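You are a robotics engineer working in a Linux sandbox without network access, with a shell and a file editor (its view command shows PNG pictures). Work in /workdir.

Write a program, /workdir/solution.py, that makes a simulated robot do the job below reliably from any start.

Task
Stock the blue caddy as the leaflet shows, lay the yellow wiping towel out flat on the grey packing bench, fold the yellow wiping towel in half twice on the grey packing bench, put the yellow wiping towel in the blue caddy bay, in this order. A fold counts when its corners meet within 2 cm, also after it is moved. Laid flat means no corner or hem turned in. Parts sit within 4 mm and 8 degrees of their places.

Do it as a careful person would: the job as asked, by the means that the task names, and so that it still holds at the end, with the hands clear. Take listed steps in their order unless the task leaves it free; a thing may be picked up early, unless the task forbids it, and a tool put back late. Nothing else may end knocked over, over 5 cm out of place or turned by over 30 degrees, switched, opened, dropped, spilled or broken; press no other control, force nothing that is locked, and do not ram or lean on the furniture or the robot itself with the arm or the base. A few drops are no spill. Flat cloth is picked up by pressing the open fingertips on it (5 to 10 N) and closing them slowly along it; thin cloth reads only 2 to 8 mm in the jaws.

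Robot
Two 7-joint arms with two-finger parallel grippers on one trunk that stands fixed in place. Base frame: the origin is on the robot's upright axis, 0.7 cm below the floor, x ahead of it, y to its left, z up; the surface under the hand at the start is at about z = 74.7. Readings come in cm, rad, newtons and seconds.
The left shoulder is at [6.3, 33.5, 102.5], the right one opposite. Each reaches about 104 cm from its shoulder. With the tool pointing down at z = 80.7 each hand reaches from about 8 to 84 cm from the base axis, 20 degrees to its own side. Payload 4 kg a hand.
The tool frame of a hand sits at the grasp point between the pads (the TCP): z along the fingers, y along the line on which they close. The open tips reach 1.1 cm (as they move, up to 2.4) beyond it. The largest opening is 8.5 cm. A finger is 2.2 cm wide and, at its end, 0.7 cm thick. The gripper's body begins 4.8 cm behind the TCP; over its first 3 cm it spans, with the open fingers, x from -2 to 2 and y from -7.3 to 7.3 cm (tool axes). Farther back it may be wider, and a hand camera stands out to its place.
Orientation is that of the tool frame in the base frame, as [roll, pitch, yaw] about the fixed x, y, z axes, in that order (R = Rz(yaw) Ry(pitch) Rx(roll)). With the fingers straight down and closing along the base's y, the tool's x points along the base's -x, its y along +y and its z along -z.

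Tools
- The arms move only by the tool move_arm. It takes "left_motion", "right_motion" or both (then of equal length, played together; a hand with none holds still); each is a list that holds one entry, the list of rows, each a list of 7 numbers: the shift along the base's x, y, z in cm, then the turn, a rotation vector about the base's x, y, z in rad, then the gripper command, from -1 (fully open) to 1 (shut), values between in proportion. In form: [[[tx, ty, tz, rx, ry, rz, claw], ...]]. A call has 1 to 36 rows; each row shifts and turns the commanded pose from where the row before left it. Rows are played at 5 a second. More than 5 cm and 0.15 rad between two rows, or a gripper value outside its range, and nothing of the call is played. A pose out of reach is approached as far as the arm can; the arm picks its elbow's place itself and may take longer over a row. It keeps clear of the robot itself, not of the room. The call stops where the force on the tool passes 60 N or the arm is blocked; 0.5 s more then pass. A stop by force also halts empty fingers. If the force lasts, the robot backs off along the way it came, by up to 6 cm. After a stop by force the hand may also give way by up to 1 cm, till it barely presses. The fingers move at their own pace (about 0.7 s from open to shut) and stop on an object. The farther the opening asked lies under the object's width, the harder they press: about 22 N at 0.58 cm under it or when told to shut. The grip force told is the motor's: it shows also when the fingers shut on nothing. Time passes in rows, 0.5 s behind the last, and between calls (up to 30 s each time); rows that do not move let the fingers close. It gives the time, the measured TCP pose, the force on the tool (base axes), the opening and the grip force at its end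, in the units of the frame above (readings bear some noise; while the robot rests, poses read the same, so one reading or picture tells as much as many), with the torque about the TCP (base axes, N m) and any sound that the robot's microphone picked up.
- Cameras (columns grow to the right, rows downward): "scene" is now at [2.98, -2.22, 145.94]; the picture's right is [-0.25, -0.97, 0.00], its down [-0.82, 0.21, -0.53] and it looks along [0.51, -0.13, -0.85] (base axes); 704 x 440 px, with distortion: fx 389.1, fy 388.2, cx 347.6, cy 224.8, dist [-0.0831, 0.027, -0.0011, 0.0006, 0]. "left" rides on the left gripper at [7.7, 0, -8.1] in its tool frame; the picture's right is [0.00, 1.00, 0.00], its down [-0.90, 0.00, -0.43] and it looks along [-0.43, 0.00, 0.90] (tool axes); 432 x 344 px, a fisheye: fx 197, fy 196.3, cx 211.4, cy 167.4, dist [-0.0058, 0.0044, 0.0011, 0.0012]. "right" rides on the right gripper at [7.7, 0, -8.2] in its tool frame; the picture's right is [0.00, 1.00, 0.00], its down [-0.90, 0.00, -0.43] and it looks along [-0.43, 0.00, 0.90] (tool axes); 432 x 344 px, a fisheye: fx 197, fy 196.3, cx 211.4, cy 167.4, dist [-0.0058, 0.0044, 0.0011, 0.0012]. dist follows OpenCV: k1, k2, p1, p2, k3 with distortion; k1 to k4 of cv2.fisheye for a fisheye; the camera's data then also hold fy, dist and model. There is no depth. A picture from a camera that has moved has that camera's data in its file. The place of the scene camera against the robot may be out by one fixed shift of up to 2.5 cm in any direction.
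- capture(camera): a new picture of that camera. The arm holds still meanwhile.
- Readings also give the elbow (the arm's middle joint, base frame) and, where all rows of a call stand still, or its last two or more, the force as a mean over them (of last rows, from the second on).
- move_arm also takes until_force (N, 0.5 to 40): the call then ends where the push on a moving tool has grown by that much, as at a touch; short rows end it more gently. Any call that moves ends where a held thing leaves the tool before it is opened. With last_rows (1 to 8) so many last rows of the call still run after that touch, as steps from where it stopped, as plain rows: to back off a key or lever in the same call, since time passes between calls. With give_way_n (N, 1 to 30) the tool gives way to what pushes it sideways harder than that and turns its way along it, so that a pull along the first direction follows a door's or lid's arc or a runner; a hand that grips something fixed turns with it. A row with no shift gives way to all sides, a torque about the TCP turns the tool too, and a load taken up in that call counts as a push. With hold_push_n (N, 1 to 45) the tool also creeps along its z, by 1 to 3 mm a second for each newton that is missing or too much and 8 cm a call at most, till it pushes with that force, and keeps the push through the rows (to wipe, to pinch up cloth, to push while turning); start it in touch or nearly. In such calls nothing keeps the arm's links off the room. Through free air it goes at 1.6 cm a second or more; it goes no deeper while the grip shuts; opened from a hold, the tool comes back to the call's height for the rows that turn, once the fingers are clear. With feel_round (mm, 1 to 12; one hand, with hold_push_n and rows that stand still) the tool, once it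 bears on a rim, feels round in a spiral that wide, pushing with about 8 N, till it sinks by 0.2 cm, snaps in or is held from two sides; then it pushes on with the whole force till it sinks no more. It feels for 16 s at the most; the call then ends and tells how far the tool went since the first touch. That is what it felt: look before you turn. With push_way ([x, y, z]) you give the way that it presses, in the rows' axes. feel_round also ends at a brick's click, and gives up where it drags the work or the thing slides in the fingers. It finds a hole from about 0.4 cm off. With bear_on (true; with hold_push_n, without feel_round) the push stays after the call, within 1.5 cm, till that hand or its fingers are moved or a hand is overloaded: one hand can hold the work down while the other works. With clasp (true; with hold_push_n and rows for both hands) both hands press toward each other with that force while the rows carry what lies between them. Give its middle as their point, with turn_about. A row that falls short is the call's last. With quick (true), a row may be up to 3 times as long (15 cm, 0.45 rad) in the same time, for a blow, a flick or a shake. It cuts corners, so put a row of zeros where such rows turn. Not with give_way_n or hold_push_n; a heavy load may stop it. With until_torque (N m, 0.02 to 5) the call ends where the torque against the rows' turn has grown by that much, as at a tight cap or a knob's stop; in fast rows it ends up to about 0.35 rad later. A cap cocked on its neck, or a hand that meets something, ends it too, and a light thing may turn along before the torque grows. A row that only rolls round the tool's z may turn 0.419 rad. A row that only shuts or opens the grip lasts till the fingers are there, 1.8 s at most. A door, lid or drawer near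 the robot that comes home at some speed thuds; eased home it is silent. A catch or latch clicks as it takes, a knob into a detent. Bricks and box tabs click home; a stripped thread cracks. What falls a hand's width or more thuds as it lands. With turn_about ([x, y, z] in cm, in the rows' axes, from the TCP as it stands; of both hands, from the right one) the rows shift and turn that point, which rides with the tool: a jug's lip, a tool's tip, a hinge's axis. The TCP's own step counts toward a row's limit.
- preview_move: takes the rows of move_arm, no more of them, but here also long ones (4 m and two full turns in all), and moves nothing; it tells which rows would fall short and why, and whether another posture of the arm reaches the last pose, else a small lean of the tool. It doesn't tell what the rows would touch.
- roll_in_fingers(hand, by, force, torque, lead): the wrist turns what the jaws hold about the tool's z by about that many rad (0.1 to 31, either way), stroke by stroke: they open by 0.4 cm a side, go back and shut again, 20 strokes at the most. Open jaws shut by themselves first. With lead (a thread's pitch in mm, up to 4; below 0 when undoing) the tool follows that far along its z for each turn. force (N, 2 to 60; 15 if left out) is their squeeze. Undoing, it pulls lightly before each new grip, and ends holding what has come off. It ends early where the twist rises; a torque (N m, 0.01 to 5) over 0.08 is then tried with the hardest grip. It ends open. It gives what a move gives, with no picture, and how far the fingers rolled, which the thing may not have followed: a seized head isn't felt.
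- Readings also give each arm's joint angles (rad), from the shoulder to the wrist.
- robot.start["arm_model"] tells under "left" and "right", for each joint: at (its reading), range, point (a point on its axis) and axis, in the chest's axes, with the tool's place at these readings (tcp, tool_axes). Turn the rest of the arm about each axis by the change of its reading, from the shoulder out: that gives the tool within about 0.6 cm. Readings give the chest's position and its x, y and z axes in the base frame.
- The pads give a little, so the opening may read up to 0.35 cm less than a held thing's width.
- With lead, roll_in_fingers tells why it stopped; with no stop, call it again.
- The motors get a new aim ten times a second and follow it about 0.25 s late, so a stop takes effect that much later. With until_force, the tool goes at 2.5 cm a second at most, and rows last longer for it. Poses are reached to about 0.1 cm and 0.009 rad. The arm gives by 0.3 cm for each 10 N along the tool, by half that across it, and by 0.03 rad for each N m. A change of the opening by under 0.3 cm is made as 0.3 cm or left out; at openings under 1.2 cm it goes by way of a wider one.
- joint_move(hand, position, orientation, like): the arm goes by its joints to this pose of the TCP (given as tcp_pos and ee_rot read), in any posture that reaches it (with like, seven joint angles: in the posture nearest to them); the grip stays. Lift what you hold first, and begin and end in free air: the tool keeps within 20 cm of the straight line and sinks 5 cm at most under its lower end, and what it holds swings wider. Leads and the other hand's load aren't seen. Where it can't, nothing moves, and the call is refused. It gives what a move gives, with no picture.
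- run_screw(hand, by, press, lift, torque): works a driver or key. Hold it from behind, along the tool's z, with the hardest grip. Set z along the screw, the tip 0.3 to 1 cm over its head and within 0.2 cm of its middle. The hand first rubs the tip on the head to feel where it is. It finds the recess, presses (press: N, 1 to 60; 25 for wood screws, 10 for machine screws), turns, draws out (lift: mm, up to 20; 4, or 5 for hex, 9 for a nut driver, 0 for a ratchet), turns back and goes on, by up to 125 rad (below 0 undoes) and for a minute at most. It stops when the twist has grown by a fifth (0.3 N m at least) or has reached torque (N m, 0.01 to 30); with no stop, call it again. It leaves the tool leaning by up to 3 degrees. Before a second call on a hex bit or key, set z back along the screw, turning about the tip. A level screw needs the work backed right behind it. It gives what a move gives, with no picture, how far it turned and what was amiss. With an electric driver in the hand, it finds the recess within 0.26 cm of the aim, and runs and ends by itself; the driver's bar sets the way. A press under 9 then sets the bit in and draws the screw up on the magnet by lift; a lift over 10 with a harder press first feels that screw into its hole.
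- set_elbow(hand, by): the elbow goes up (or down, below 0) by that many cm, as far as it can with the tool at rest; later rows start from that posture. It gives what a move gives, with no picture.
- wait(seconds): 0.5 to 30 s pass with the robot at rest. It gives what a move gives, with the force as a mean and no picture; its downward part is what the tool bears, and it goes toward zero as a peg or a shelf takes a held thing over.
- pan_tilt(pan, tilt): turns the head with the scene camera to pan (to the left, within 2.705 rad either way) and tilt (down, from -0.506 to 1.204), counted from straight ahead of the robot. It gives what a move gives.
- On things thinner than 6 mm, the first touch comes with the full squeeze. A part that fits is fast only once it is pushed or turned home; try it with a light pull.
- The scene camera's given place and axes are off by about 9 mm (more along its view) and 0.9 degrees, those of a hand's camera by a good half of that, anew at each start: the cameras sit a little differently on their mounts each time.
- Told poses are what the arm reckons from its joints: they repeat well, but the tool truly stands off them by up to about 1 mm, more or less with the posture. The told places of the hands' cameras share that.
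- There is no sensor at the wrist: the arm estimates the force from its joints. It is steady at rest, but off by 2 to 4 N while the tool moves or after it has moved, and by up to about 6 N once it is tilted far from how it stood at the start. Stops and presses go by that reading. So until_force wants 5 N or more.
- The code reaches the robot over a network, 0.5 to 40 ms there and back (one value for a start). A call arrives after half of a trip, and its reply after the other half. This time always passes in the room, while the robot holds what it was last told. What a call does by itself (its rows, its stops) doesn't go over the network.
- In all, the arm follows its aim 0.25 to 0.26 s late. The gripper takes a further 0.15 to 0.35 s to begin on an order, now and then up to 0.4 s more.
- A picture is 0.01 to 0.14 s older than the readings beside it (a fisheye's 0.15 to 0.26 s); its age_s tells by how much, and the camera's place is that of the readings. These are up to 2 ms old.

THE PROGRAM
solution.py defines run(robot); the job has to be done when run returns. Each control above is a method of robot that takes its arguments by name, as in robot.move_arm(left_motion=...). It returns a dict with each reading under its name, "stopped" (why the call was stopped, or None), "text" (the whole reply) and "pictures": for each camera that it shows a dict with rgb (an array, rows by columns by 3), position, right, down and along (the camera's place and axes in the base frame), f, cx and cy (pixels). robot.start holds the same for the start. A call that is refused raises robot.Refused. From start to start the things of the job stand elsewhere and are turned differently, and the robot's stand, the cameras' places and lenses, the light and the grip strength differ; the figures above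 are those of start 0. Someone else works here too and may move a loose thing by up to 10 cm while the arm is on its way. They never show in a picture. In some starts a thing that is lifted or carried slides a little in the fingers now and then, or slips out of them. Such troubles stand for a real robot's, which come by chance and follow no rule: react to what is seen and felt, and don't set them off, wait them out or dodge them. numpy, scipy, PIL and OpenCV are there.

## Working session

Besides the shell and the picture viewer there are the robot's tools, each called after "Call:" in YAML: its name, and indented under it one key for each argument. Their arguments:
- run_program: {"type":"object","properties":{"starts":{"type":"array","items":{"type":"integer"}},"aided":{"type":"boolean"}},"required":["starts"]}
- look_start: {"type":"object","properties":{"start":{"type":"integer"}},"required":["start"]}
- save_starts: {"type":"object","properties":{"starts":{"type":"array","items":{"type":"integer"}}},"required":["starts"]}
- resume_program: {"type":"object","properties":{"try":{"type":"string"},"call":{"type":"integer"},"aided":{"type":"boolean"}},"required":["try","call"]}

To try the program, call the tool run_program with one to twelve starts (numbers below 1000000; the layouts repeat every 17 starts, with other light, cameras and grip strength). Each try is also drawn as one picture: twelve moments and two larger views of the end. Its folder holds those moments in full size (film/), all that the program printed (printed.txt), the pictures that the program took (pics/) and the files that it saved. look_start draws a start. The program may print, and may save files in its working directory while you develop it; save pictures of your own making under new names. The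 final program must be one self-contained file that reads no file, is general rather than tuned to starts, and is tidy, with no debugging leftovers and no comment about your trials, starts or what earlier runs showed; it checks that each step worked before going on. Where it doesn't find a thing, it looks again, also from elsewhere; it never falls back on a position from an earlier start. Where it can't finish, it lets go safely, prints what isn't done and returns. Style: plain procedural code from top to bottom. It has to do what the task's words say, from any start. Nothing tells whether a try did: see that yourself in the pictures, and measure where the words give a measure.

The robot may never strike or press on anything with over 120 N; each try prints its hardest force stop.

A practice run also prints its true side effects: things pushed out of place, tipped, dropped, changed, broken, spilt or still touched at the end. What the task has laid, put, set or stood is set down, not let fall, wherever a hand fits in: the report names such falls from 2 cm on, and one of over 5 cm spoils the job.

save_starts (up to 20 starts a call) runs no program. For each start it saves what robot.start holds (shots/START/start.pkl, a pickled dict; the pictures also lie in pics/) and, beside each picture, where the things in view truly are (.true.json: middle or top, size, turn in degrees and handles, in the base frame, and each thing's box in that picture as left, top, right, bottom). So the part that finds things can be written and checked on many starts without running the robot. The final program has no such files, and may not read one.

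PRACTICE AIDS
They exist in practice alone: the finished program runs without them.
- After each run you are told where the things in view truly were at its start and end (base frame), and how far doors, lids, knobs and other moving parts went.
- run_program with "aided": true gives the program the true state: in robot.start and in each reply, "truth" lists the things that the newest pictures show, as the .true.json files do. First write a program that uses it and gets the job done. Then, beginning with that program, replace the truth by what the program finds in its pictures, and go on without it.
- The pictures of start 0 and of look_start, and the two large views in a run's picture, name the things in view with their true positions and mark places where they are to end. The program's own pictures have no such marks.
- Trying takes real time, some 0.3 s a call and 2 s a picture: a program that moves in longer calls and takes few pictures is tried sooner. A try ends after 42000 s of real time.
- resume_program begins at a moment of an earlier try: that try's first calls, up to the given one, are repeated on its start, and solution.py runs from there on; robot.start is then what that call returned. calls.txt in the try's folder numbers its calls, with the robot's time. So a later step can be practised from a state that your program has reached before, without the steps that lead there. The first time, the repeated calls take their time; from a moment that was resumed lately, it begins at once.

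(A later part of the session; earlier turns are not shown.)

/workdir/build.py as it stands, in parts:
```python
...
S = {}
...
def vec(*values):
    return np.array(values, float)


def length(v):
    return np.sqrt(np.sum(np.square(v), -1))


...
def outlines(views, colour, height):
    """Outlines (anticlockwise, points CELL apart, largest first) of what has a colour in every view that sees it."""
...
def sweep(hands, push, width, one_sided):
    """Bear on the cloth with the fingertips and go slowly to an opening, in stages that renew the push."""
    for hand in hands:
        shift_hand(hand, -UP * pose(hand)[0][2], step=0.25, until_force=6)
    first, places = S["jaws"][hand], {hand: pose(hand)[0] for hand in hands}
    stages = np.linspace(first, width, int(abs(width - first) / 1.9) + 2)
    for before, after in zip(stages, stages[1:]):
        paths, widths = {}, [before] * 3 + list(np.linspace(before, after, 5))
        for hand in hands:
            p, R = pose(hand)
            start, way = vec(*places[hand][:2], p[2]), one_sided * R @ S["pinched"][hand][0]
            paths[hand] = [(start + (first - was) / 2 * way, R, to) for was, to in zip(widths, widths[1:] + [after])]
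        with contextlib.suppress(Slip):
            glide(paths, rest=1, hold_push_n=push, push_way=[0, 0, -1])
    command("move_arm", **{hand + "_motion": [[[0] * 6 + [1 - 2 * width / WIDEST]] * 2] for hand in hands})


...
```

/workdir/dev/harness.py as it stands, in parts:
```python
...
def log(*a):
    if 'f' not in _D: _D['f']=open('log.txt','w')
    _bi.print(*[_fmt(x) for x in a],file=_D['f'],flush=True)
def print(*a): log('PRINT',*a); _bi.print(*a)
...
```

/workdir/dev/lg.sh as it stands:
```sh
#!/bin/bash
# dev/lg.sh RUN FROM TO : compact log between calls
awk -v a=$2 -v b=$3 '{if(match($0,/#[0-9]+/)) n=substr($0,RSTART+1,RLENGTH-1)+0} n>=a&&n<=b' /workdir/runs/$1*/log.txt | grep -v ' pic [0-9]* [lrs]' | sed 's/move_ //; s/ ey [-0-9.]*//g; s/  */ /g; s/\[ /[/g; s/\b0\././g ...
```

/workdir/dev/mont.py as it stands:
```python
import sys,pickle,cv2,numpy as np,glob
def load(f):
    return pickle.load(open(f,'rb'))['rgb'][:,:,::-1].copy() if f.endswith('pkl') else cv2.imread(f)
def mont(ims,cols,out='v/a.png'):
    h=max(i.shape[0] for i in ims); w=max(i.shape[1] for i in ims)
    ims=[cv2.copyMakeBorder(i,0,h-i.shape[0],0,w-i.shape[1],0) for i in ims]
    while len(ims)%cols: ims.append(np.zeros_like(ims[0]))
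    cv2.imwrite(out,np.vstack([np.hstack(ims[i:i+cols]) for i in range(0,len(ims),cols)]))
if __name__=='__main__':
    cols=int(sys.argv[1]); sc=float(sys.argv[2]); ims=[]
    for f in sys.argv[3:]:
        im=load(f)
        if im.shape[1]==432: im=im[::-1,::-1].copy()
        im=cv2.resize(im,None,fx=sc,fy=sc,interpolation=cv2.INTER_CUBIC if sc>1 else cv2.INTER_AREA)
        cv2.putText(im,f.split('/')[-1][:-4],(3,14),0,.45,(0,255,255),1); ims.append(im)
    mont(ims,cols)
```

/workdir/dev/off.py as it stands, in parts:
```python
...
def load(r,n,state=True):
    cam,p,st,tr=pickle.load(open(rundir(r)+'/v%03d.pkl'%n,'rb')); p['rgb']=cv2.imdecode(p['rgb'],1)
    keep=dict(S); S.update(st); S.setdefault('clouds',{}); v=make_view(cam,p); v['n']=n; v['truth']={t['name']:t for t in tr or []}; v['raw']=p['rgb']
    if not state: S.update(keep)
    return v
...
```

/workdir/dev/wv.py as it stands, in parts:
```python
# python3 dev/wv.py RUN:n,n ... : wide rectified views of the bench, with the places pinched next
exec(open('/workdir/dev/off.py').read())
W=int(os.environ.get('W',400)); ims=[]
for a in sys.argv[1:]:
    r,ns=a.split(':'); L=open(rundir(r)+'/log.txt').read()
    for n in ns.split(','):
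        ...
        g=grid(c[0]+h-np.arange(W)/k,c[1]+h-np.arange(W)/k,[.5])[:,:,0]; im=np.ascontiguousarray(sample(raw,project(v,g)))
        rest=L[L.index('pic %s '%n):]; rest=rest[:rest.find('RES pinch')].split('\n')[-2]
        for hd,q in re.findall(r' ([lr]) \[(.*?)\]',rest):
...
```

View /workdir/v/a.png

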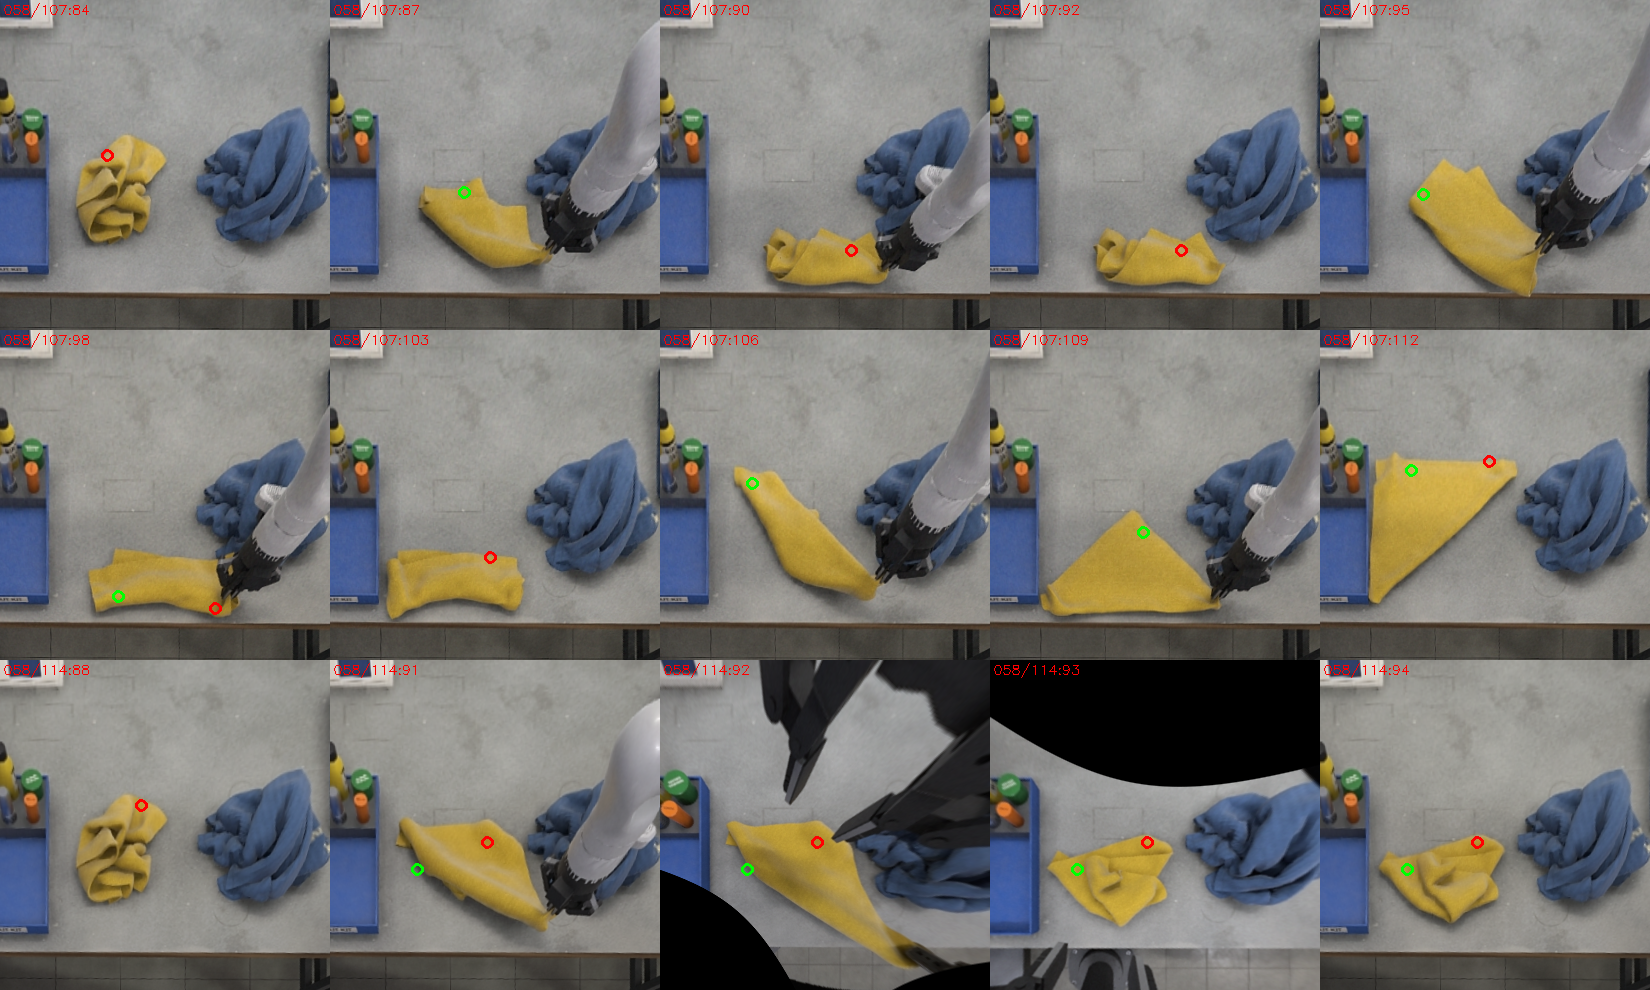

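```bash
cd /workdir && cat > dev/e27.py <<'E'
# tail distance after each trail, and what came of it
exec(open('/workdir/dev/off.py').read())
rows=[]; lad=[]
for a in sys.argv[1:]:
  for r in sorted(glob.glob('runs/'+a+'*')):
    L=open(r+'/log.txt').read()
    for m in re.finditer(r'>> trail',L):
        part=L[m.end():]; e=part.find('>> '); part=part[:e] if e>0 else part
        sees=re.findall(r'TW see (\d+).* open ([\d.]+)',part); pin=re.findall(r'RES pinch [lr] ([\d.]+)',part)
        if not sees: continue
        v=load(r[5:],int(sees[0][0])-1); w=load(r[5:],int(sees[0][0]))
        if 'right' not in S['pinched']: continue
        o=outlines([v,w],'towel',.3)[0]; anchor=vec(S['front']+5,S['site'][1]-18,0)
        rows.append((length((o-anchor)[:,:2]).max(),pin[0][1:] if pin[0][0]=='0' else pin[0],sees[-1][1][1:]))
    for m in re.finditer(r'RES pinch',L):
        part=L[:m.start()]; part=part[part.rfind('hold_push_n'):]; ls=re.findall(r'move_ t\d+ ([lr]) \[.*? +([-\d.]+) *\] .*? w ([\d.]+)[^\n]*\n',part)
        if len(ls)>2: lad.append(' '.join('%s'%w.lstrip('0') for h,z,w in ls if float(w)<1.7))
print('; '.join('%.0f %s>%s'%x for x in sorted(rows))); print(' | '.join(lad))
E
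python3 dev/e27.py 054 055 058
```

```text
21 .67>.30; 24 1.12>.33; 25 1.36>.22; 28 .64>.33; 29 1.15>.45; 29 1.00>.36; 30 .76>.33; 30 .89>.61; 30 .80>.51; 30 1.08>.33; 31 .68>.43; 31 .73>.36; 31 .41>.27; 32 .83>.62; 32 .65>.52; 33 .80>.84; 33 .67>.58; 33 .72>.57; 34 .40>.32; 35 .75>.80; 35 .68>.39; 35 .72>.49; 35 .73>.62; 35 .51>.22; 36 .40>.63; 36 .65>.65; 36 .80>.70; 36 .72>.67; 36 .45>.72; 37 .41>.72; 37 .59>.74; 37 .43>.72; 37 .76>.68; 37 .40>.74; 38 .72>.73; 38 .72>.85; 38 .53>.97; 38 .39>.72; 38 .72>.49; 38 .45>.71; 38 .59>.68; 38 .63>.98; 38 .36>.55; 39 .59>.40; 39 .72>.74; 39 .43>.98; 39 .47>.51; 39 .41>.70; 40 .45>.69; 40 .57>.96; 40 .40>.69; 40 .45>.56; 40 .41>.72; 41 .48>.95; 41 .40>.52; 41 .38>.98; 41 .57>.99; 41 .60>.96; 41 .40>.98; 41 .41>.67; 42 .35>.60; 42 .43>.58; 43 .44>.76
```

```bash
cd /workdir && W=100 dev/lg.sh 058_start112 455 468 | grep "#"; python3 - <<'E'
import glob,re
out=[]
for f in sorted(glob.glob('/workdir/runs/05[458]*/log.txt')):
    L=open(f).read()
    for m in re.finditer(r'RES pinch ([lr]) ([\d.]+)\n',L):
        if float(m[2])>.72:
            ls=re.findall(r'move_ t\d+ [lr] \[.*? +([-\d.]+) *\] .*? w ([\d.]+)',L[m.end():m.end()+1500])
            s=[]
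            for z,w in ls:
                if float(z)>9: s.append('^'+w.lstrip('0')); break
                if float(w)<1.7: s.append(w.lstrip('0'))
            if len(s)>1 and float(ls[0][1])>1.7: out.append(m[2].lstrip('0')+' '+' '.join(s))
print(' | '.join(out))
E
```

```text
#455 t899 l [13.46 -23.69 5.43] R(-86,0,0) F [2 1 0] w 4.44 q3 .39 
#456 t902 l [13.49 -23.76 3.67] R(-86,0,0) F [0 0 2] w 4.44 q3 .38 U6}
#457 t904 l [13.15 -23.78 3.55] R(-86,-0,1) F [5 0 7] w 2.95 q3 .39 H8}
#458 t908 l [11.89 -23.83 3.61] R(-86,0,1) F [0 0 10] w 1.51 q3 .38 H8}
#459 t910 l [11.43 -23.89 3.65] R(-86,0,1) F [2 2 8] w .84 q3 .39 H8}
#460 t911 l [11.41 -23.9 3.65] R(-86,0,1) F [2 2 8] w .84 q3 .39 
#461 t913 l [10.97 -23.94 4.46] R(-87,-0,0) F [2 2 0] w 2.04 q3 .39 
#462 t915 l [10.97 -23.95 4.48] R(-87,-0,0) F [2 2 0] w .60 q3 .39 
#463 t922 l [14.82 -24.76 33.83] R(-86,3,5) F [1 -1 0] w .55 q3 .44 
#464 t929 l [-12.23 -29.44 5.36] R(-86,0,0) F [3 1 1] w .53 q3 .38 
#465 t933 l [-12.25 -29.45 8.83] R(-86,0,0) F [2 0 1] w 4.03 q3 .42 
#466 t934 l [-12.19 -29.43 19.42] R(-86,0,0) F [1 0 -1] w 4.03 q3 .49 
#467 t935 r [-44.93 -81.74 34. ] R(-222,-0,-0) F [0 1 2] w 7.03 q3 .03 
#468 t936 r [-44.93 -81.74 34. ] R(-221,-0,-0) F [0 1 2] w 7.03 q3 .03 
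.82 .39 ^.39 | .84 .88 .76 .80 .76 ^.72 | .76 .44 ^.40 | .83 .50 ^.43 | .76 .68 ^.68 | 1.36 1.32 1.24 1.16 1.12 ^1.00 | .76 .60 ^.60 | 1.15 .67 ^.48 | .75 .71 ^.71 | 1.08 .68 ^.65 | .89 .81 .76 .73 .68 ^.65 | .80 .72 ^.64 | .80 .77 .67 ^.61 | .80 .36 ^.36 | .92 .88 .84 .84 .84 ^.84 | 1.12 .92 .88 .76 .76 ^.72 | 1.00 .72 ^.64 | .73 .65 ^.59 | .73 .73 .59 ^.59 | .81 .68 ^.68 | 1.00 .89 .84 .00 ^5.00 | .73 .59 ^.43 | .84 .60 ^.55
```

```bash
cd /workdir && ls && wc -l src/* && cat mk.sh
```

```text
build.py
dev
mk.sh
pics
runs
shots
solution.py
src
start0
t.py
t2.py
tab.py
v
   163 src/p1_head.py
   324 src/p2_arm.py
   186 src/p3_cam.py
   251 src/p4_room.py
   257 src/p5_items.py
   319 src/p6_stock.py
   146 src/p7_towel.py
   229 src/p8a_handle.py
   152 src/p8b_lay.py
   157 src/p8c_fold.py
    41 src/p9_run.py
  2225 total
#!/bin/bash
# ./mk.sh [dev script]  : dev build with harness;  ./mk.sh final : the final program
cd /workdir
if [ "$1" = final ]; then cat src/p*.py > solution.py; else python3 - "$1" <<'P'
import glob,sys
s=''.join(open(f).read() for f in sorted(glob.glob('src/p*.py')))+(open(sys.argv[1]).read() if sys.argv[1] else '')
s+=open('dev/harness.py').read().replace("exec(open('/workdir/dev/traces.py').read())",open('dev/traces.py').read())
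open('solution.py','w').write(s)
P
fi
python3 -c "import ast;ast.parse(open('/workdir/solution.py').read())"
```

```bash
cd /workdir && cat src/p1_head.py src/p2*.py src/p9_run.py
```

```text
"""Stock the call-out caddy, then lay out, fold and stow the yellow towel.

Lengths are in cm, angles in rad unless a name says degrees.  All planning is
done in the bench frame, which is measured anew at every start: its origin is
on the bench top under the caddy's middle, x runs from the bay to the holes,
y to the left and z up.
"""
import contextlib
import itertools
import re

import cv2
import numpy as np
from scipy.ndimage import maximum_filter1d
from scipy.spatial.transform import Rotation

HANDS = ("left", "right")
UP = np.array([0.0, 0.0, 1.0])
WIDEST, EMPTY = 8.5, 1.1
NOMINAL_BENCH_HEIGHT = 74.2

# The caddy in its own axes: half size, heights, and where the insert begins.
CADDY_HALF = (16.5, 11.1)
CADDY_FLOOR, INSERT_TOP, CADDY_RIM, INSERT_FRONT, BAY_MIDDLE = 0.5, 3.13, 3.6, 5.17, -5.6
STAND_HALF, STAND_TOP = (15.5, 7.2), 1.9

# The leaflet's steps in order: each part and its hole (x, y, radius seen from above).
HOLES = {
    "hydrometer": (13.15, 2.19, 1.08),
    "water bottle": (13.15, 7.55, 2.47),
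    "grease tub": (13.15, -7.9, 2.3),
    "soda bottle": (13.15, -2.7, 2.1),
    "minus adapter": (7.56, 2.6, 1.58),
    "plus adapter": (7.56, 7.6, 1.14),
    "fuse tube": (7.56, -7.9, 1.39),
    "brush": (7.56, -2.7, 1.6),
}

# All parts are round: (height, radius, colour of the face that ends there), from the foot up.
PROFILES = {
    "hydrometer": [(0, 0.98, "white"), (4.6, 0.98, "white"), (5.8, 0.97, "green"), (7.0, 0.97, "yellow"),
                   (8.2, 0.98, "red"), (10.1, 1.0, "white"), (10.1, 1.12, "red"), (11.9, 1.81, "red"),
                   (13.75, 1.39, "red"), (14.4, 0, "red")],
    "water bottle": [(0, 2.38, "white"), (10.25, 2.42, "white"), (11.8, 1.16, "white"), (13.42, 1.17, "blue"),
                     (13.42, 0, "blue")],
    "grease tub": [(0, 2.06, "green"), (5.33, 2.21, "green"), (5.33, 0, "green")],
    "soda bottle": [(0, 1.92, "yellow"), (8.1, 1.97, "yellow"), (9.83, 1.13, "yellow"), (11.4, 1.16, "black"),
                    (11.4, 0, "black")],
    "minus adapter": [(0, 1.0, "black"), (2.97, 1.06, "black"), (2.97, 0.88, "black"), (4.75, 0.8, "brass"),
                      (4.75, 0, "brass")],
    "plus adapter": [(0, 1.0, "red"), (2.97, 1.07, "red"), (2.97, 0.88, "red"), (4.77, 0.81, "brass"),
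                     (4.77, 0, "brass")],
    "fuse tube": [(0, 1.16, "orange"), (6.64, 1.31, "orange"), (6.64, 0, "orange")],
    "brush": [(0, 1.44, "steel"), (4.0, 1.48, "steel"), (4.0, 1.38, "steel"), (8.0, 1.32, "steel"),
              (8.6, 1.02, "steel"), (8.6, 0, "steel")],
}

# Colours as the shares of red and green (each with its spread) and a range of
# brightness, where the room's grey has the brightness 1.
COLOURS = {
    "red": (0.59, 0.09, 0.22, 0.04, 0.25, 3.0),
    "orange": (0.56, 0.055, 0.305, 0.022, 0.3, 3.0),
    "brass": (0.495, 0.045, 0.37, 0.02, 0.3, 3.0),
    "yellow": (0.475, 0.05, 0.4, 0.025, 0.4, 3.0),
    "towel": (0.52, 0.085, 0.385, 0.035, 0.12, 3.0),
    "green": (0.27, 0.06, 0.47, 0.06, 0.2, 3.0),
    "blue": (0.19, 0.055, 0.3, 0.04, 0.3, 3.0),
    "wood": (0.42, 0.035, 0.338, 0.02, 0.4, 3.0),
    "black": (0.34, 0.08, 0.333, 0.05, 0.0, 0.4),
    "white": (0.333, 0.035, 0.333, 0.025, 0.7, 3.0),
    "steel": (0.337, 0.07, 0.333, 0.03, 0.35, 3.0),
    "insert": (0.33, 0.03, 0.333, 0.02, 0.3, 0.8),
}

# What has been measured so far; filled in by run().
S = {}


class Trouble(Exception):
    """A step did not work out."""


class Slip(Trouble):
    """The fingers lost what they held."""


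class NoWay(Trouble):
    """No way was found to do a step, so it was not begun."""


# ---------------------------------------------------------------- geometry

def vec(*values):
    return np.array(values, float)


def length(v):
    return np.sqrt(np.sum(np.square(v), -1))


def unit(v):
    v = np.asarray(v)
    return v / (length(v)[..., None] + 1e-9)


def turn(rotation_vector):
    return cv2.Rodrigues(np.asarray(rotation_vector, float))[0]


def turn_of(matrix):
    return Rotation.from_matrix(matrix).as_rotvec()


def shortest_turn(start, end):
    """The turn that takes one unit vector to another."""
    return turn(unit(np.cross(start, end) + [0, 1e-5, 0]) * np.arccos(np.clip(start @ end, -1, 1)))


def angle_between(first, second):
    """The angle of the turn from one orientation to another."""
    return np.arccos(np.clip((np.sum(first * second) - 1) / 2, -1, 1))


def yawed(angle):
    return turn(UP * angle)


def flat_way(degrees):
    return yawed(np.radians(degrees))[:, 0]


def wrapped(angle):
    return (angle + np.pi) % (2 * np.pi) - np.pi


def heading(v):
    return np.arctan2(v[1], v[0])


def tool_down(yaw_degrees, lean_degrees=0.0):
    """Tool orientation with level jaws.  At yaw 0 the camera is on the -x side;
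    a positive lean tips the wrist toward the camera's side."""
    lean = turn([0.0, -np.radians(lean_degrees), 0.0])
    return yawed(np.radians(yaw_degrees)) @ lean @ np.diag([-1.0, 1.0, -1.0])


def circle(count):
    angles = np.arange(count) * 2 * np.pi / count
    return np.c_[np.cos(angles), np.sin(angles)]


def grid(*axes):
    return np.stack(np.meshgrid(*axes, indexing="ij"), -1).astype(float)


def to_base(p):
    return S["origin"] + p @ S["axes"].T


def to_bench(p):
    return (np.asarray(p, float) - S["origin"]) @ S["axes"]


# -------------------------------------------------------------------- arms

FINGER_BLOCKS = 9
ARM_RADIUS, AMPLE_ROOM = 6.5, 3.0
TALLEST, CLEAR_HEIGHT = 15.0, 21.0
SWIVELS = (0.0, 0.4, -0.4, 0.8, -0.8, 1.2, -1.2)
CHEST_FRONT, MAST, MAST_ROOM = 11.0, (-12.0, 0.0), 16.0
WRIST_LENGTH, WRIST_REACH, PAD = 31.0, 71.0, 1.1

# The hand as balls (x, y, z in tool axes, radius), for keeping the arms apart.
HAND_BALLS = np.array([(0, 2.3, -0.5, 1.8), (0, -2.3, -0.5, 1.8), (0, 4, -5, 2.4), (0, -4, -5, 2.4), (0, 4, -8.5, 2.8),
                       (0, -4, -8.5, 2.8), (0, 0, -8, 3), (0, 0, -13, 4.2), (0, 0, -19, 4.4), (0, 0, -25, 5),
                       (8.4, 0, -10, 2.8), (6, 2.5, -16, 3.3), (6, -2.5, -16, 3.3), (-4.4, 0, -11, 2.3)])


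def prism(half_width, outline, middle=0.0):
    """Corners of a block with the given (y, z) outline, in tool axes."""
    return np.array([(middle + s * half_width, y, z) for s in (-1, 1) for y, z in outline])


def oblong(half_width, low, high):
    return [(-half_width, low), (half_width, low), (half_width, high), (-half_width, high)]


def tip_reach(width):
    """How far the fingertips reach beyond the TCP at an opening."""
    return np.sqrt(5.715 ** 2 - (width / 2 - 0.6) ** 2) - 3.3


def hand_blocks(width):
    """The hand as convex blocks; the first FINGER_BLOCKS show in its own camera."""
    w, tip = width / 2, tip_reach(width)
    knuckle = (6.3 + 0.28 * w - 0.025 * w * w, -6.6 - 0.72 * w)
    blocks = []
    for s in (-1, 1):
        for half_width, outline in (
                (1.1, [(w, tip), (w + 0.75, tip), (w + 1.3, tip - 1.2), (w + 1.3, tip - 4.5), (w, tip - 4.5)]),
                (1.4, [(w + 0.3, tip - 4.1), (w + 3.1, tip - 4.7), (w + 3.2, tip - 5.8), (w + 0.3, tip - 5.6)]),
                (1.5, [(w + 1.9, tip - 5.2), (w + 3.2, tip - 4.9), knuckle, (3.6, -9.0)]),
                (2.0, [(w + 0.1, tip - 4.4), (w + 1.4, tip - 4.6), (2.2, -8.2), (0.5, -7.8)])):
            blocks.append(prism(half_width, [(s * y, z) for y, z in outline]))
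    blocks.append(prism(1.9, [(-2.2, -5.2), (2.2, -5.2), (4.2, -8.6), (3.8, -11.0), (-3.8, -11.0), (-4.2, -8.6)]))
    blocks.append(prism(1.7, oblong(1.6, -12.0, -8.2), 8.4))
    blocks.append(prism(1.8, oblong(1.2, -13.2, -10.8), 5.3))
    blocks.append(prism(1.3, oblong(1.8, -12.8, -8.8), -4.4))
    blocks.append(prism(2.5, oblong(4.8, -18.0, -14.2), 6.0))
    for radius, low, high in ((3.9, -16.0, -10.6), (4.2, -26.0, -16.0), (6.0, -36.0, -26.0)):
        blocks.append(np.array([(radius * x, radius * y, z) for z in (low, high) for x, y in circle(10)]))
    return blocks


def hand_cloud(width):
    """Points all over the hand, in tool axes."""
    key = round(2 * width)
    if key not in S["clouds"]:
        blocks = hand_blocks(key / 2)
        t = np.linspace(0, 1, 7)[:, None, None, None]
        points = np.vstack(blocks + [(t * b[:, None] + (1 - t) * b[None]).reshape(-1, 3) for b in blocks])
        cell = np.select([points[:, 2] > -2.5, points[:, 2] > -14], [0.7, 1.3], 2.6)[:, None]
        kept = np.unique(np.c_[np.floor(points / cell), cell], axis=0, return_index=True)[1]
        S["clouds"][key] = points[kept]
    return S["clouds"][key]


def pose(hand):
    reading = S["reading"]
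    R = Rotation.from_euler("xyz", reading[hand + "_ee_rot"]).as_matrix()
    return to_bench(reading[hand + "_tcp_pos"]), S["axes"].T @ R


def opening(hand):
    return S["reading"][hand + "_grip_width"]


def joint_angles(hand):
    return np.array(S["reading"][hand + "_joint angles"], float)


def shoulder(hand):
    return arm_frames(hand, joint_angles(hand))[2][1]


def tip_pose(hand, point, R):
    """The tool pose with the shut fingertips' lowest edge at a point, tipped toward the shoulder if it is too far."""
    root = shoulder(hand)
    about = unit(np.cross(UP, root - point))
    for angle in np.arange(0, 1.5, 0.04):
        tilted = turn(about * angle) @ R
        p = point - tip_reach(0.0) * tilted[:, 2] + PAD * abs(tilted[2, 0]) * UP
        if length(p - WRIST_LENGTH * tilted[:, 2] - root) < WRIST_REACH:
            break
    return p, tilted


def arm_frames(hand, q):
    """The TCP's pose and the joints' places and axes at the joint angles q."""
    model = S["arms"][hand]
    R, t, joints, axes = S["axes"].T, to_bench(S["reading"]["chest position"]), [], []
    for point, axis, angle in zip(model["point"], model["axis"], q - model["at"]):
        joints.append(R @ point + t)
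        axes.append(R @ axis)
        step = turn(axis * angle)
        R, t = R @ step, t + R @ (point - step @ point)
    return R @ model["tcp"] + t, R @ model["tool_axes"].T, np.array(joints), np.array(axes)


def solve_arm(hand, q, p, R, free=(0, 1, 2, 3, 4, 5, 6)):
    """Joint angles near q for a pose, or None."""
    q, free = np.array(q, float), list(free)
    for _ in range(25):
        at, axes_now, joints, axes = arm_frames(hand, q)
        error = np.r_[(p - at) / 40, cv2.Rodrigues(R @ axes_now.T)[0][:, 0]]
        if length(error) < 0.002:
            return q
        slopes = np.vstack([np.cross(axes, at - joints).T / 40, axes.T])[:, free]
        step = slopes.T @ np.linalg.solve(slopes @ slopes.T + 0.002 * np.eye(6), error)
        q[free] += step / max(1, np.abs(step).max() / 0.5)
    return None


def posture(hand, p, R, swivel):
    """Elbow-up joint angles for a pose, with the third joint at swivel, or None."""
    model = S["arms"][hand]
    wrist = to_base(p - WRIST_LENGTH * R[:, 2]) - model["point"][1]
    q = vec(heading(wrist) * np.sign(model["axis"][0, 2]), 0.5, 0, 1.5, 0, 1.1, 0)
    _, axes_now, _, axes = arm_frames(hand, q)
    q[6] = heading(R[:, 0] @ axes_now) * np.sign(axes[6] @ axes_now[:, 2])
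    for angle in (0.0, swivel):
        q[2] = angle
        q = solve_arm(hand, q, p, R, (0, 1, 3, 4, 5, 6))
        if q is None:
            return None
    return wrapped(q)


def wall_room(q, joints):
    """The room of elbow and forearm by the wall; an elbow that is swung toward it tends to go on that way."""
    return S["wall"] - ARM_RADIUS - max(joints[4, 1], joints[3, 1] + 15 * max(-q[2] - 0.2, 0))


def arm_ease(hand, q):
    """The arm's room in cm: from the wall, the bench, the chest and (scaled) from its joints' ends."""
    if q is None:
        return -np.inf
    joints = arm_frames(hand, q)[2]
    low, high = S["arms"][hand]["range"].T
    return min(wall_room(q, joints), joints[3:5, 2].min() - TALLEST - ARM_RADIUS,
               to_base(joints[5])[0] - CHEST_FRONT - ARM_RADIUS, length(to_base(joints[3])[:2] - MAST) - MAST_ROOM,
               25 * np.minimum(q - low, high - q).min() - 1, 15 * (q[3] - 0.4), 20 * (abs(q[5]) - 0.15))


def arm_balls(hand, q):
    """Hand and arm as balls (x, y, z, radius)."""
    p, R, joints, _ = arm_frames(hand, q)
    return np.r_[np.c_[p + HAND_BALLS[:, :3] @ R.T, HAND_BALLS[:, 3]],
                 np.c_[np.linspace(joints[[1, 3]], joints[[3, 5]], 7).reshape(-1, 3), [ARM_RADIUS] * 14]]


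def other_arm(hand):
    other = HANDS[hand == "left"]
    return arm_balls(other, joint_angles(other))


def ball_room(first, second):
    """The least gap between two sets of balls, or between two series of such sets."""
    first, second = np.asarray(first)[..., :, None, :], np.asarray(second)[..., None, :, :]
    return np.min(length(first[..., :3] - second[..., :3]) - first[..., 3] - second[..., 3])


def between(start, end, step=4.0, turn_step=0.13):
    """Evenly spaced poses on the straight way from one pose to another."""
    shift, rotation = end[0] - start[0], turn_of(end[1] @ start[1].T)
    count = int(max(length(shift) / step, length(rotation) / turn_step)) + 1
    return [(start[0] + shift * k / count, turn(rotation * k / count) @ start[1]) for k in range(1, count + 1)]


def path_ease(hand, q, poses, balls=None):
    """The least room that the arm has, also from some balls, on straight ways through the poses, beginning at q."""
    least = arm_ease(hand, q)
    for start, end in zip(poses, poses[1:]):
        for p, R in between(start, end, 6.0, 0.25):
            if least < 0:
                return least
            q = solve_arm(hand, q, p, R)
            least = min(least, arm_ease(hand, q))
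            if balls is not None and q is not None:
                least = min(least, ball_room(arm_balls(hand, q), balls))
    return least


def best_posture(hand, poses):
    """Joint angles at the first pose from which the arm can go through all, and its room."""
    best = None, -np.inf
    for swivel in SWIVELS:
        q = posture(hand, *poses[0][:2], swivel)
        best = max(best, (q, path_ease(hand, q, poses)), key=lambda option: option[1])
        if best[1] > AMPLE_ROOM + 1:
            break
    return best


def command(name, **arguments):
    robot = S["robot"]
    try:
        S["reading"] = getattr(robot, name)(**arguments)
    except robot.Refused as refusal:
        raise NoWay(f"{name} was refused: {refusal}") from None
    return S["reading"]["stopped"]


def raise_elbows():
    """Bring the elbows up, where they are least in the way, while the hands stay put."""
    for hand in HANDS:
        if abs(joint_angles(hand)[2]) > 0.3 and arm_ease(hand, posture(hand, *pose(hand), 0.0)) > 0:
            with contextlib.suppress(NoWay):
                command("set_elbow", hand=hand, by=25)


def play(steps, tries, **options):
    """Play poses (position, orientation, opening) as rows; returns whether the move ended at a touch."""
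    rows = {hand: [] for hand in steps}
    for hand, poses in steps.items():
        for start, (p, R, width) in zip([pose(hand)] + poses, poses):
            change = np.ravel([p - start[0], turn_of(R @ start[1].T)] @ S["axes"].T)
            rows[hand].append(np.r_[change, 1 - 2 * width / WIDEST].round(6).tolist())
    for first in range(0, len(rows[hand]), 36):
        stopped = command("move_arm", **{h + "_motion": [rows[h][first:first + 36]] for h in steps}, **options)
        if stopped and "as much as was asked" in stopped:
            return True
        if stopped and "left the tool" not in stopped:
            raise Trouble(f"a move was stopped: {stopped}")
        if stopped and (S["hold"] is not None or set(steps) & set(S["pinched"])):
            raise Slip("the fingers lost their hold")
        ended = re.search(r"(?:stopped in|out of reach).*?row (\d+)", S["reading"]["text"])
        if ended and not tries:
            raise Trouble("a pose was out of reach")
        if ended:
            raise_elbows()
            return glide({h: steps[h][first + int(ended[1]) - 1:] for h in steps}, 4.5, tries=tries - 1, **options)
    if S["hold"] is not None and opening("left") < EMPTY:
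        raise Slip("the fingers are empty")
    if any(length(pose(hand)[0] - steps[hand][-1][0]) > 1.5 for hand in steps):
        raise Trouble("a hand fell short")
    q = joint_angles("left")
    if q[2] < -0.5 and wall_room(q, arm_frames("left", q)[2]) < AMPLE_ROOM + 1:
        raise_elbows()
    return False


def glide(paths, step=4.0, rest=0, tries=2, **options):
    """Move hands on straight lines through waypoints (position, orientation[, opening]).

    With until_force, returns whether the move ended at a touch.
    """
    at, steps = {hand: pose(hand) for hand in paths}, {hand: [] for hand in paths}
    for waypoints in zip(*paths.values()):
        count = max(len(between(at[hand], goal, step)) for hand, goal in zip(paths, waypoints))
        shares = np.cumsum(np.r_[0.3, 0.7, np.ones(count - 2), 0.7, 0.3] if count > 2 else np.ones(count)) / count
        for hand, goal in zip(paths, waypoints):
            (p, R), at[hand] = at[hand], goal[:2]
            S["jaws"][hand] = width = goal[2] if len(goal) > 2 else S["jaws"][hand]
            steps[hand] += [(p + k * (goal[0] - p), turn(k * turn_of(goal[1] @ R.T)) @ R, width) for k in shares]
    return play({hand: poses + poses[-1:] * rest for hand, poses in steps.items()}, tries, **options)


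def shift_hand(hand, by, step=4.0, **options):
    p, R = pose(hand)
    return glide({hand: [(p + by, R)]}, step, **options)


def set_jaws(hands, *widths):
    glide({hand: [(*pose(hand), width) for width in widths] for hand in hands}, rest=1)


def hand_room(poses, width=WIDEST):
    """The least distance between the hand and its surroundings over some poses."""
    return min(room_distance(p + hand_cloud(width) @ R.T).min() for p, R in poses)


def swing_room(hand, start, end):
    """The least room that hand and arm have on an even move of all joints."""
    way = np.linspace(start, end, int(np.abs(end - start).max() / 0.12) + 3)[1:-1]
    return min(hand_room([arm_frames(hand, q)[:2] for q in way], opening(hand)),
               min(S["wall"] - ARM_RADIUS - arm_frames(hand, q)[2][3, 1] for q in way))


def swing(hand, q, p, R):
    angles = Rotation.from_matrix(S["axes"] @ R).as_euler("xyz")
    stopped = command("joint_move", hand=hand, position=to_base(p).tolist(), orientation=angles.tolist(),
                      like=q.tolist())
    if stopped:
        raise Trouble(f"a move was stopped: {stopped}")


def travel(hand, poses, twist=np.inf):
    """Take an empty hand through free air to the first pose, in a posture that suits all of them.

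    The present posture is kept if it serves and its third joint is within twist of the best one's.
    """
    here, goal = pose(hand), poses[0][:2]
    q, ease = best_posture(hand, poses)
    if ease < 0:
        raise Trouble(f"the {hand} hand cannot reach {np.round(goal[0])}")
    needed = min(hand_room([here, goal], opening(hand)) - 0.3, 1.5)
    if (abs(joint_angles(hand)[2] - q[2]) < twist
            and path_ease(hand, joint_angles(hand), [here] + poses) >= min(ease, AMPLE_ROOM) - 0.5
            and path_ease(hand, joint_angles(hand), [here, goal], other_arm(hand)) > 0
            and hand_room(between(here, goal), opening(hand)) > needed):
        glide({hand: [goal]}, rest=1)
        return
    if swing_room(hand, joint_angles(hand), q) >= min(needed, ease):
        with contextlib.suppress(NoWay):
            swing(hand, q, *goal)
            return
    detour = tip_pose(hand, vec(-4, 0 if hand == "left" else -35, 30), tool_down(150))
    swing(hand, best_posture(hand, [detour])[0], *detour)
    swing(hand, q, *goal)


def rise(hand, height=CLEAR_HEIGHT):
    if pose(hand)[0][2] < height - 0.5:
        shift_hand(hand, UP * (height - pose(hand)[0][2]))


# ------------------------------------------------------------------ the job

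def begin(robot):
    S.clear()
    S.update(robot=robot, reading=robot.start, origin=vec(0, 0, NOMINAL_BENCH_HEIGHT), axes=np.eye(3),
             mount={camera: np.zeros(6) for camera in HANDS + ("scene",)}, jaws={hand: WIDEST for hand in HANDS},
             caddy=np.zeros(3), stand=None, parts={}, stocked=[], doubted=[], fallen=set(), hold=None, clouds={},
             wall=999.0, front=-999.0, back=999.0, heaps=[], laundry=np.zeros((0, 3)), pinched={},
             arms={hand: {key: np.array(value, float) for key, value in robot.start["arm_model"][hand].items()}
                   for hand in HANDS})


def find_bearings():
    """Fix the bench frame and the cameras' mounts; this is begun anew if the caddy is moved meanwhile."""
    find_caddy()
    park("right")
    for _ in range(3):
        if measure_frame():
            park("left")
            if aim_head():
                return
        rise("left")
    raise Trouble("the caddy cannot be measured")


def run(robot):
    begin(robot)
    try:
        find_bearings()
        survey()
        for name in HOLES:
            stock_part(name)
        choose_site()
        do_towel()
        print("The caddy is stocked, and the towel lies folded in its bay.")
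    except Trouble as trouble:
        undone = [f"stocking the {name}" for name in HOLES if name not in S["stocked"]]
        print(f"Stopped, as {trouble}.  Not done: {', '.join(undone + ['folding and stowing the towel'])}.")
    with contextlib.suppress(Trouble):
        if S["stand"] is not None:
            put_down_towel()
```

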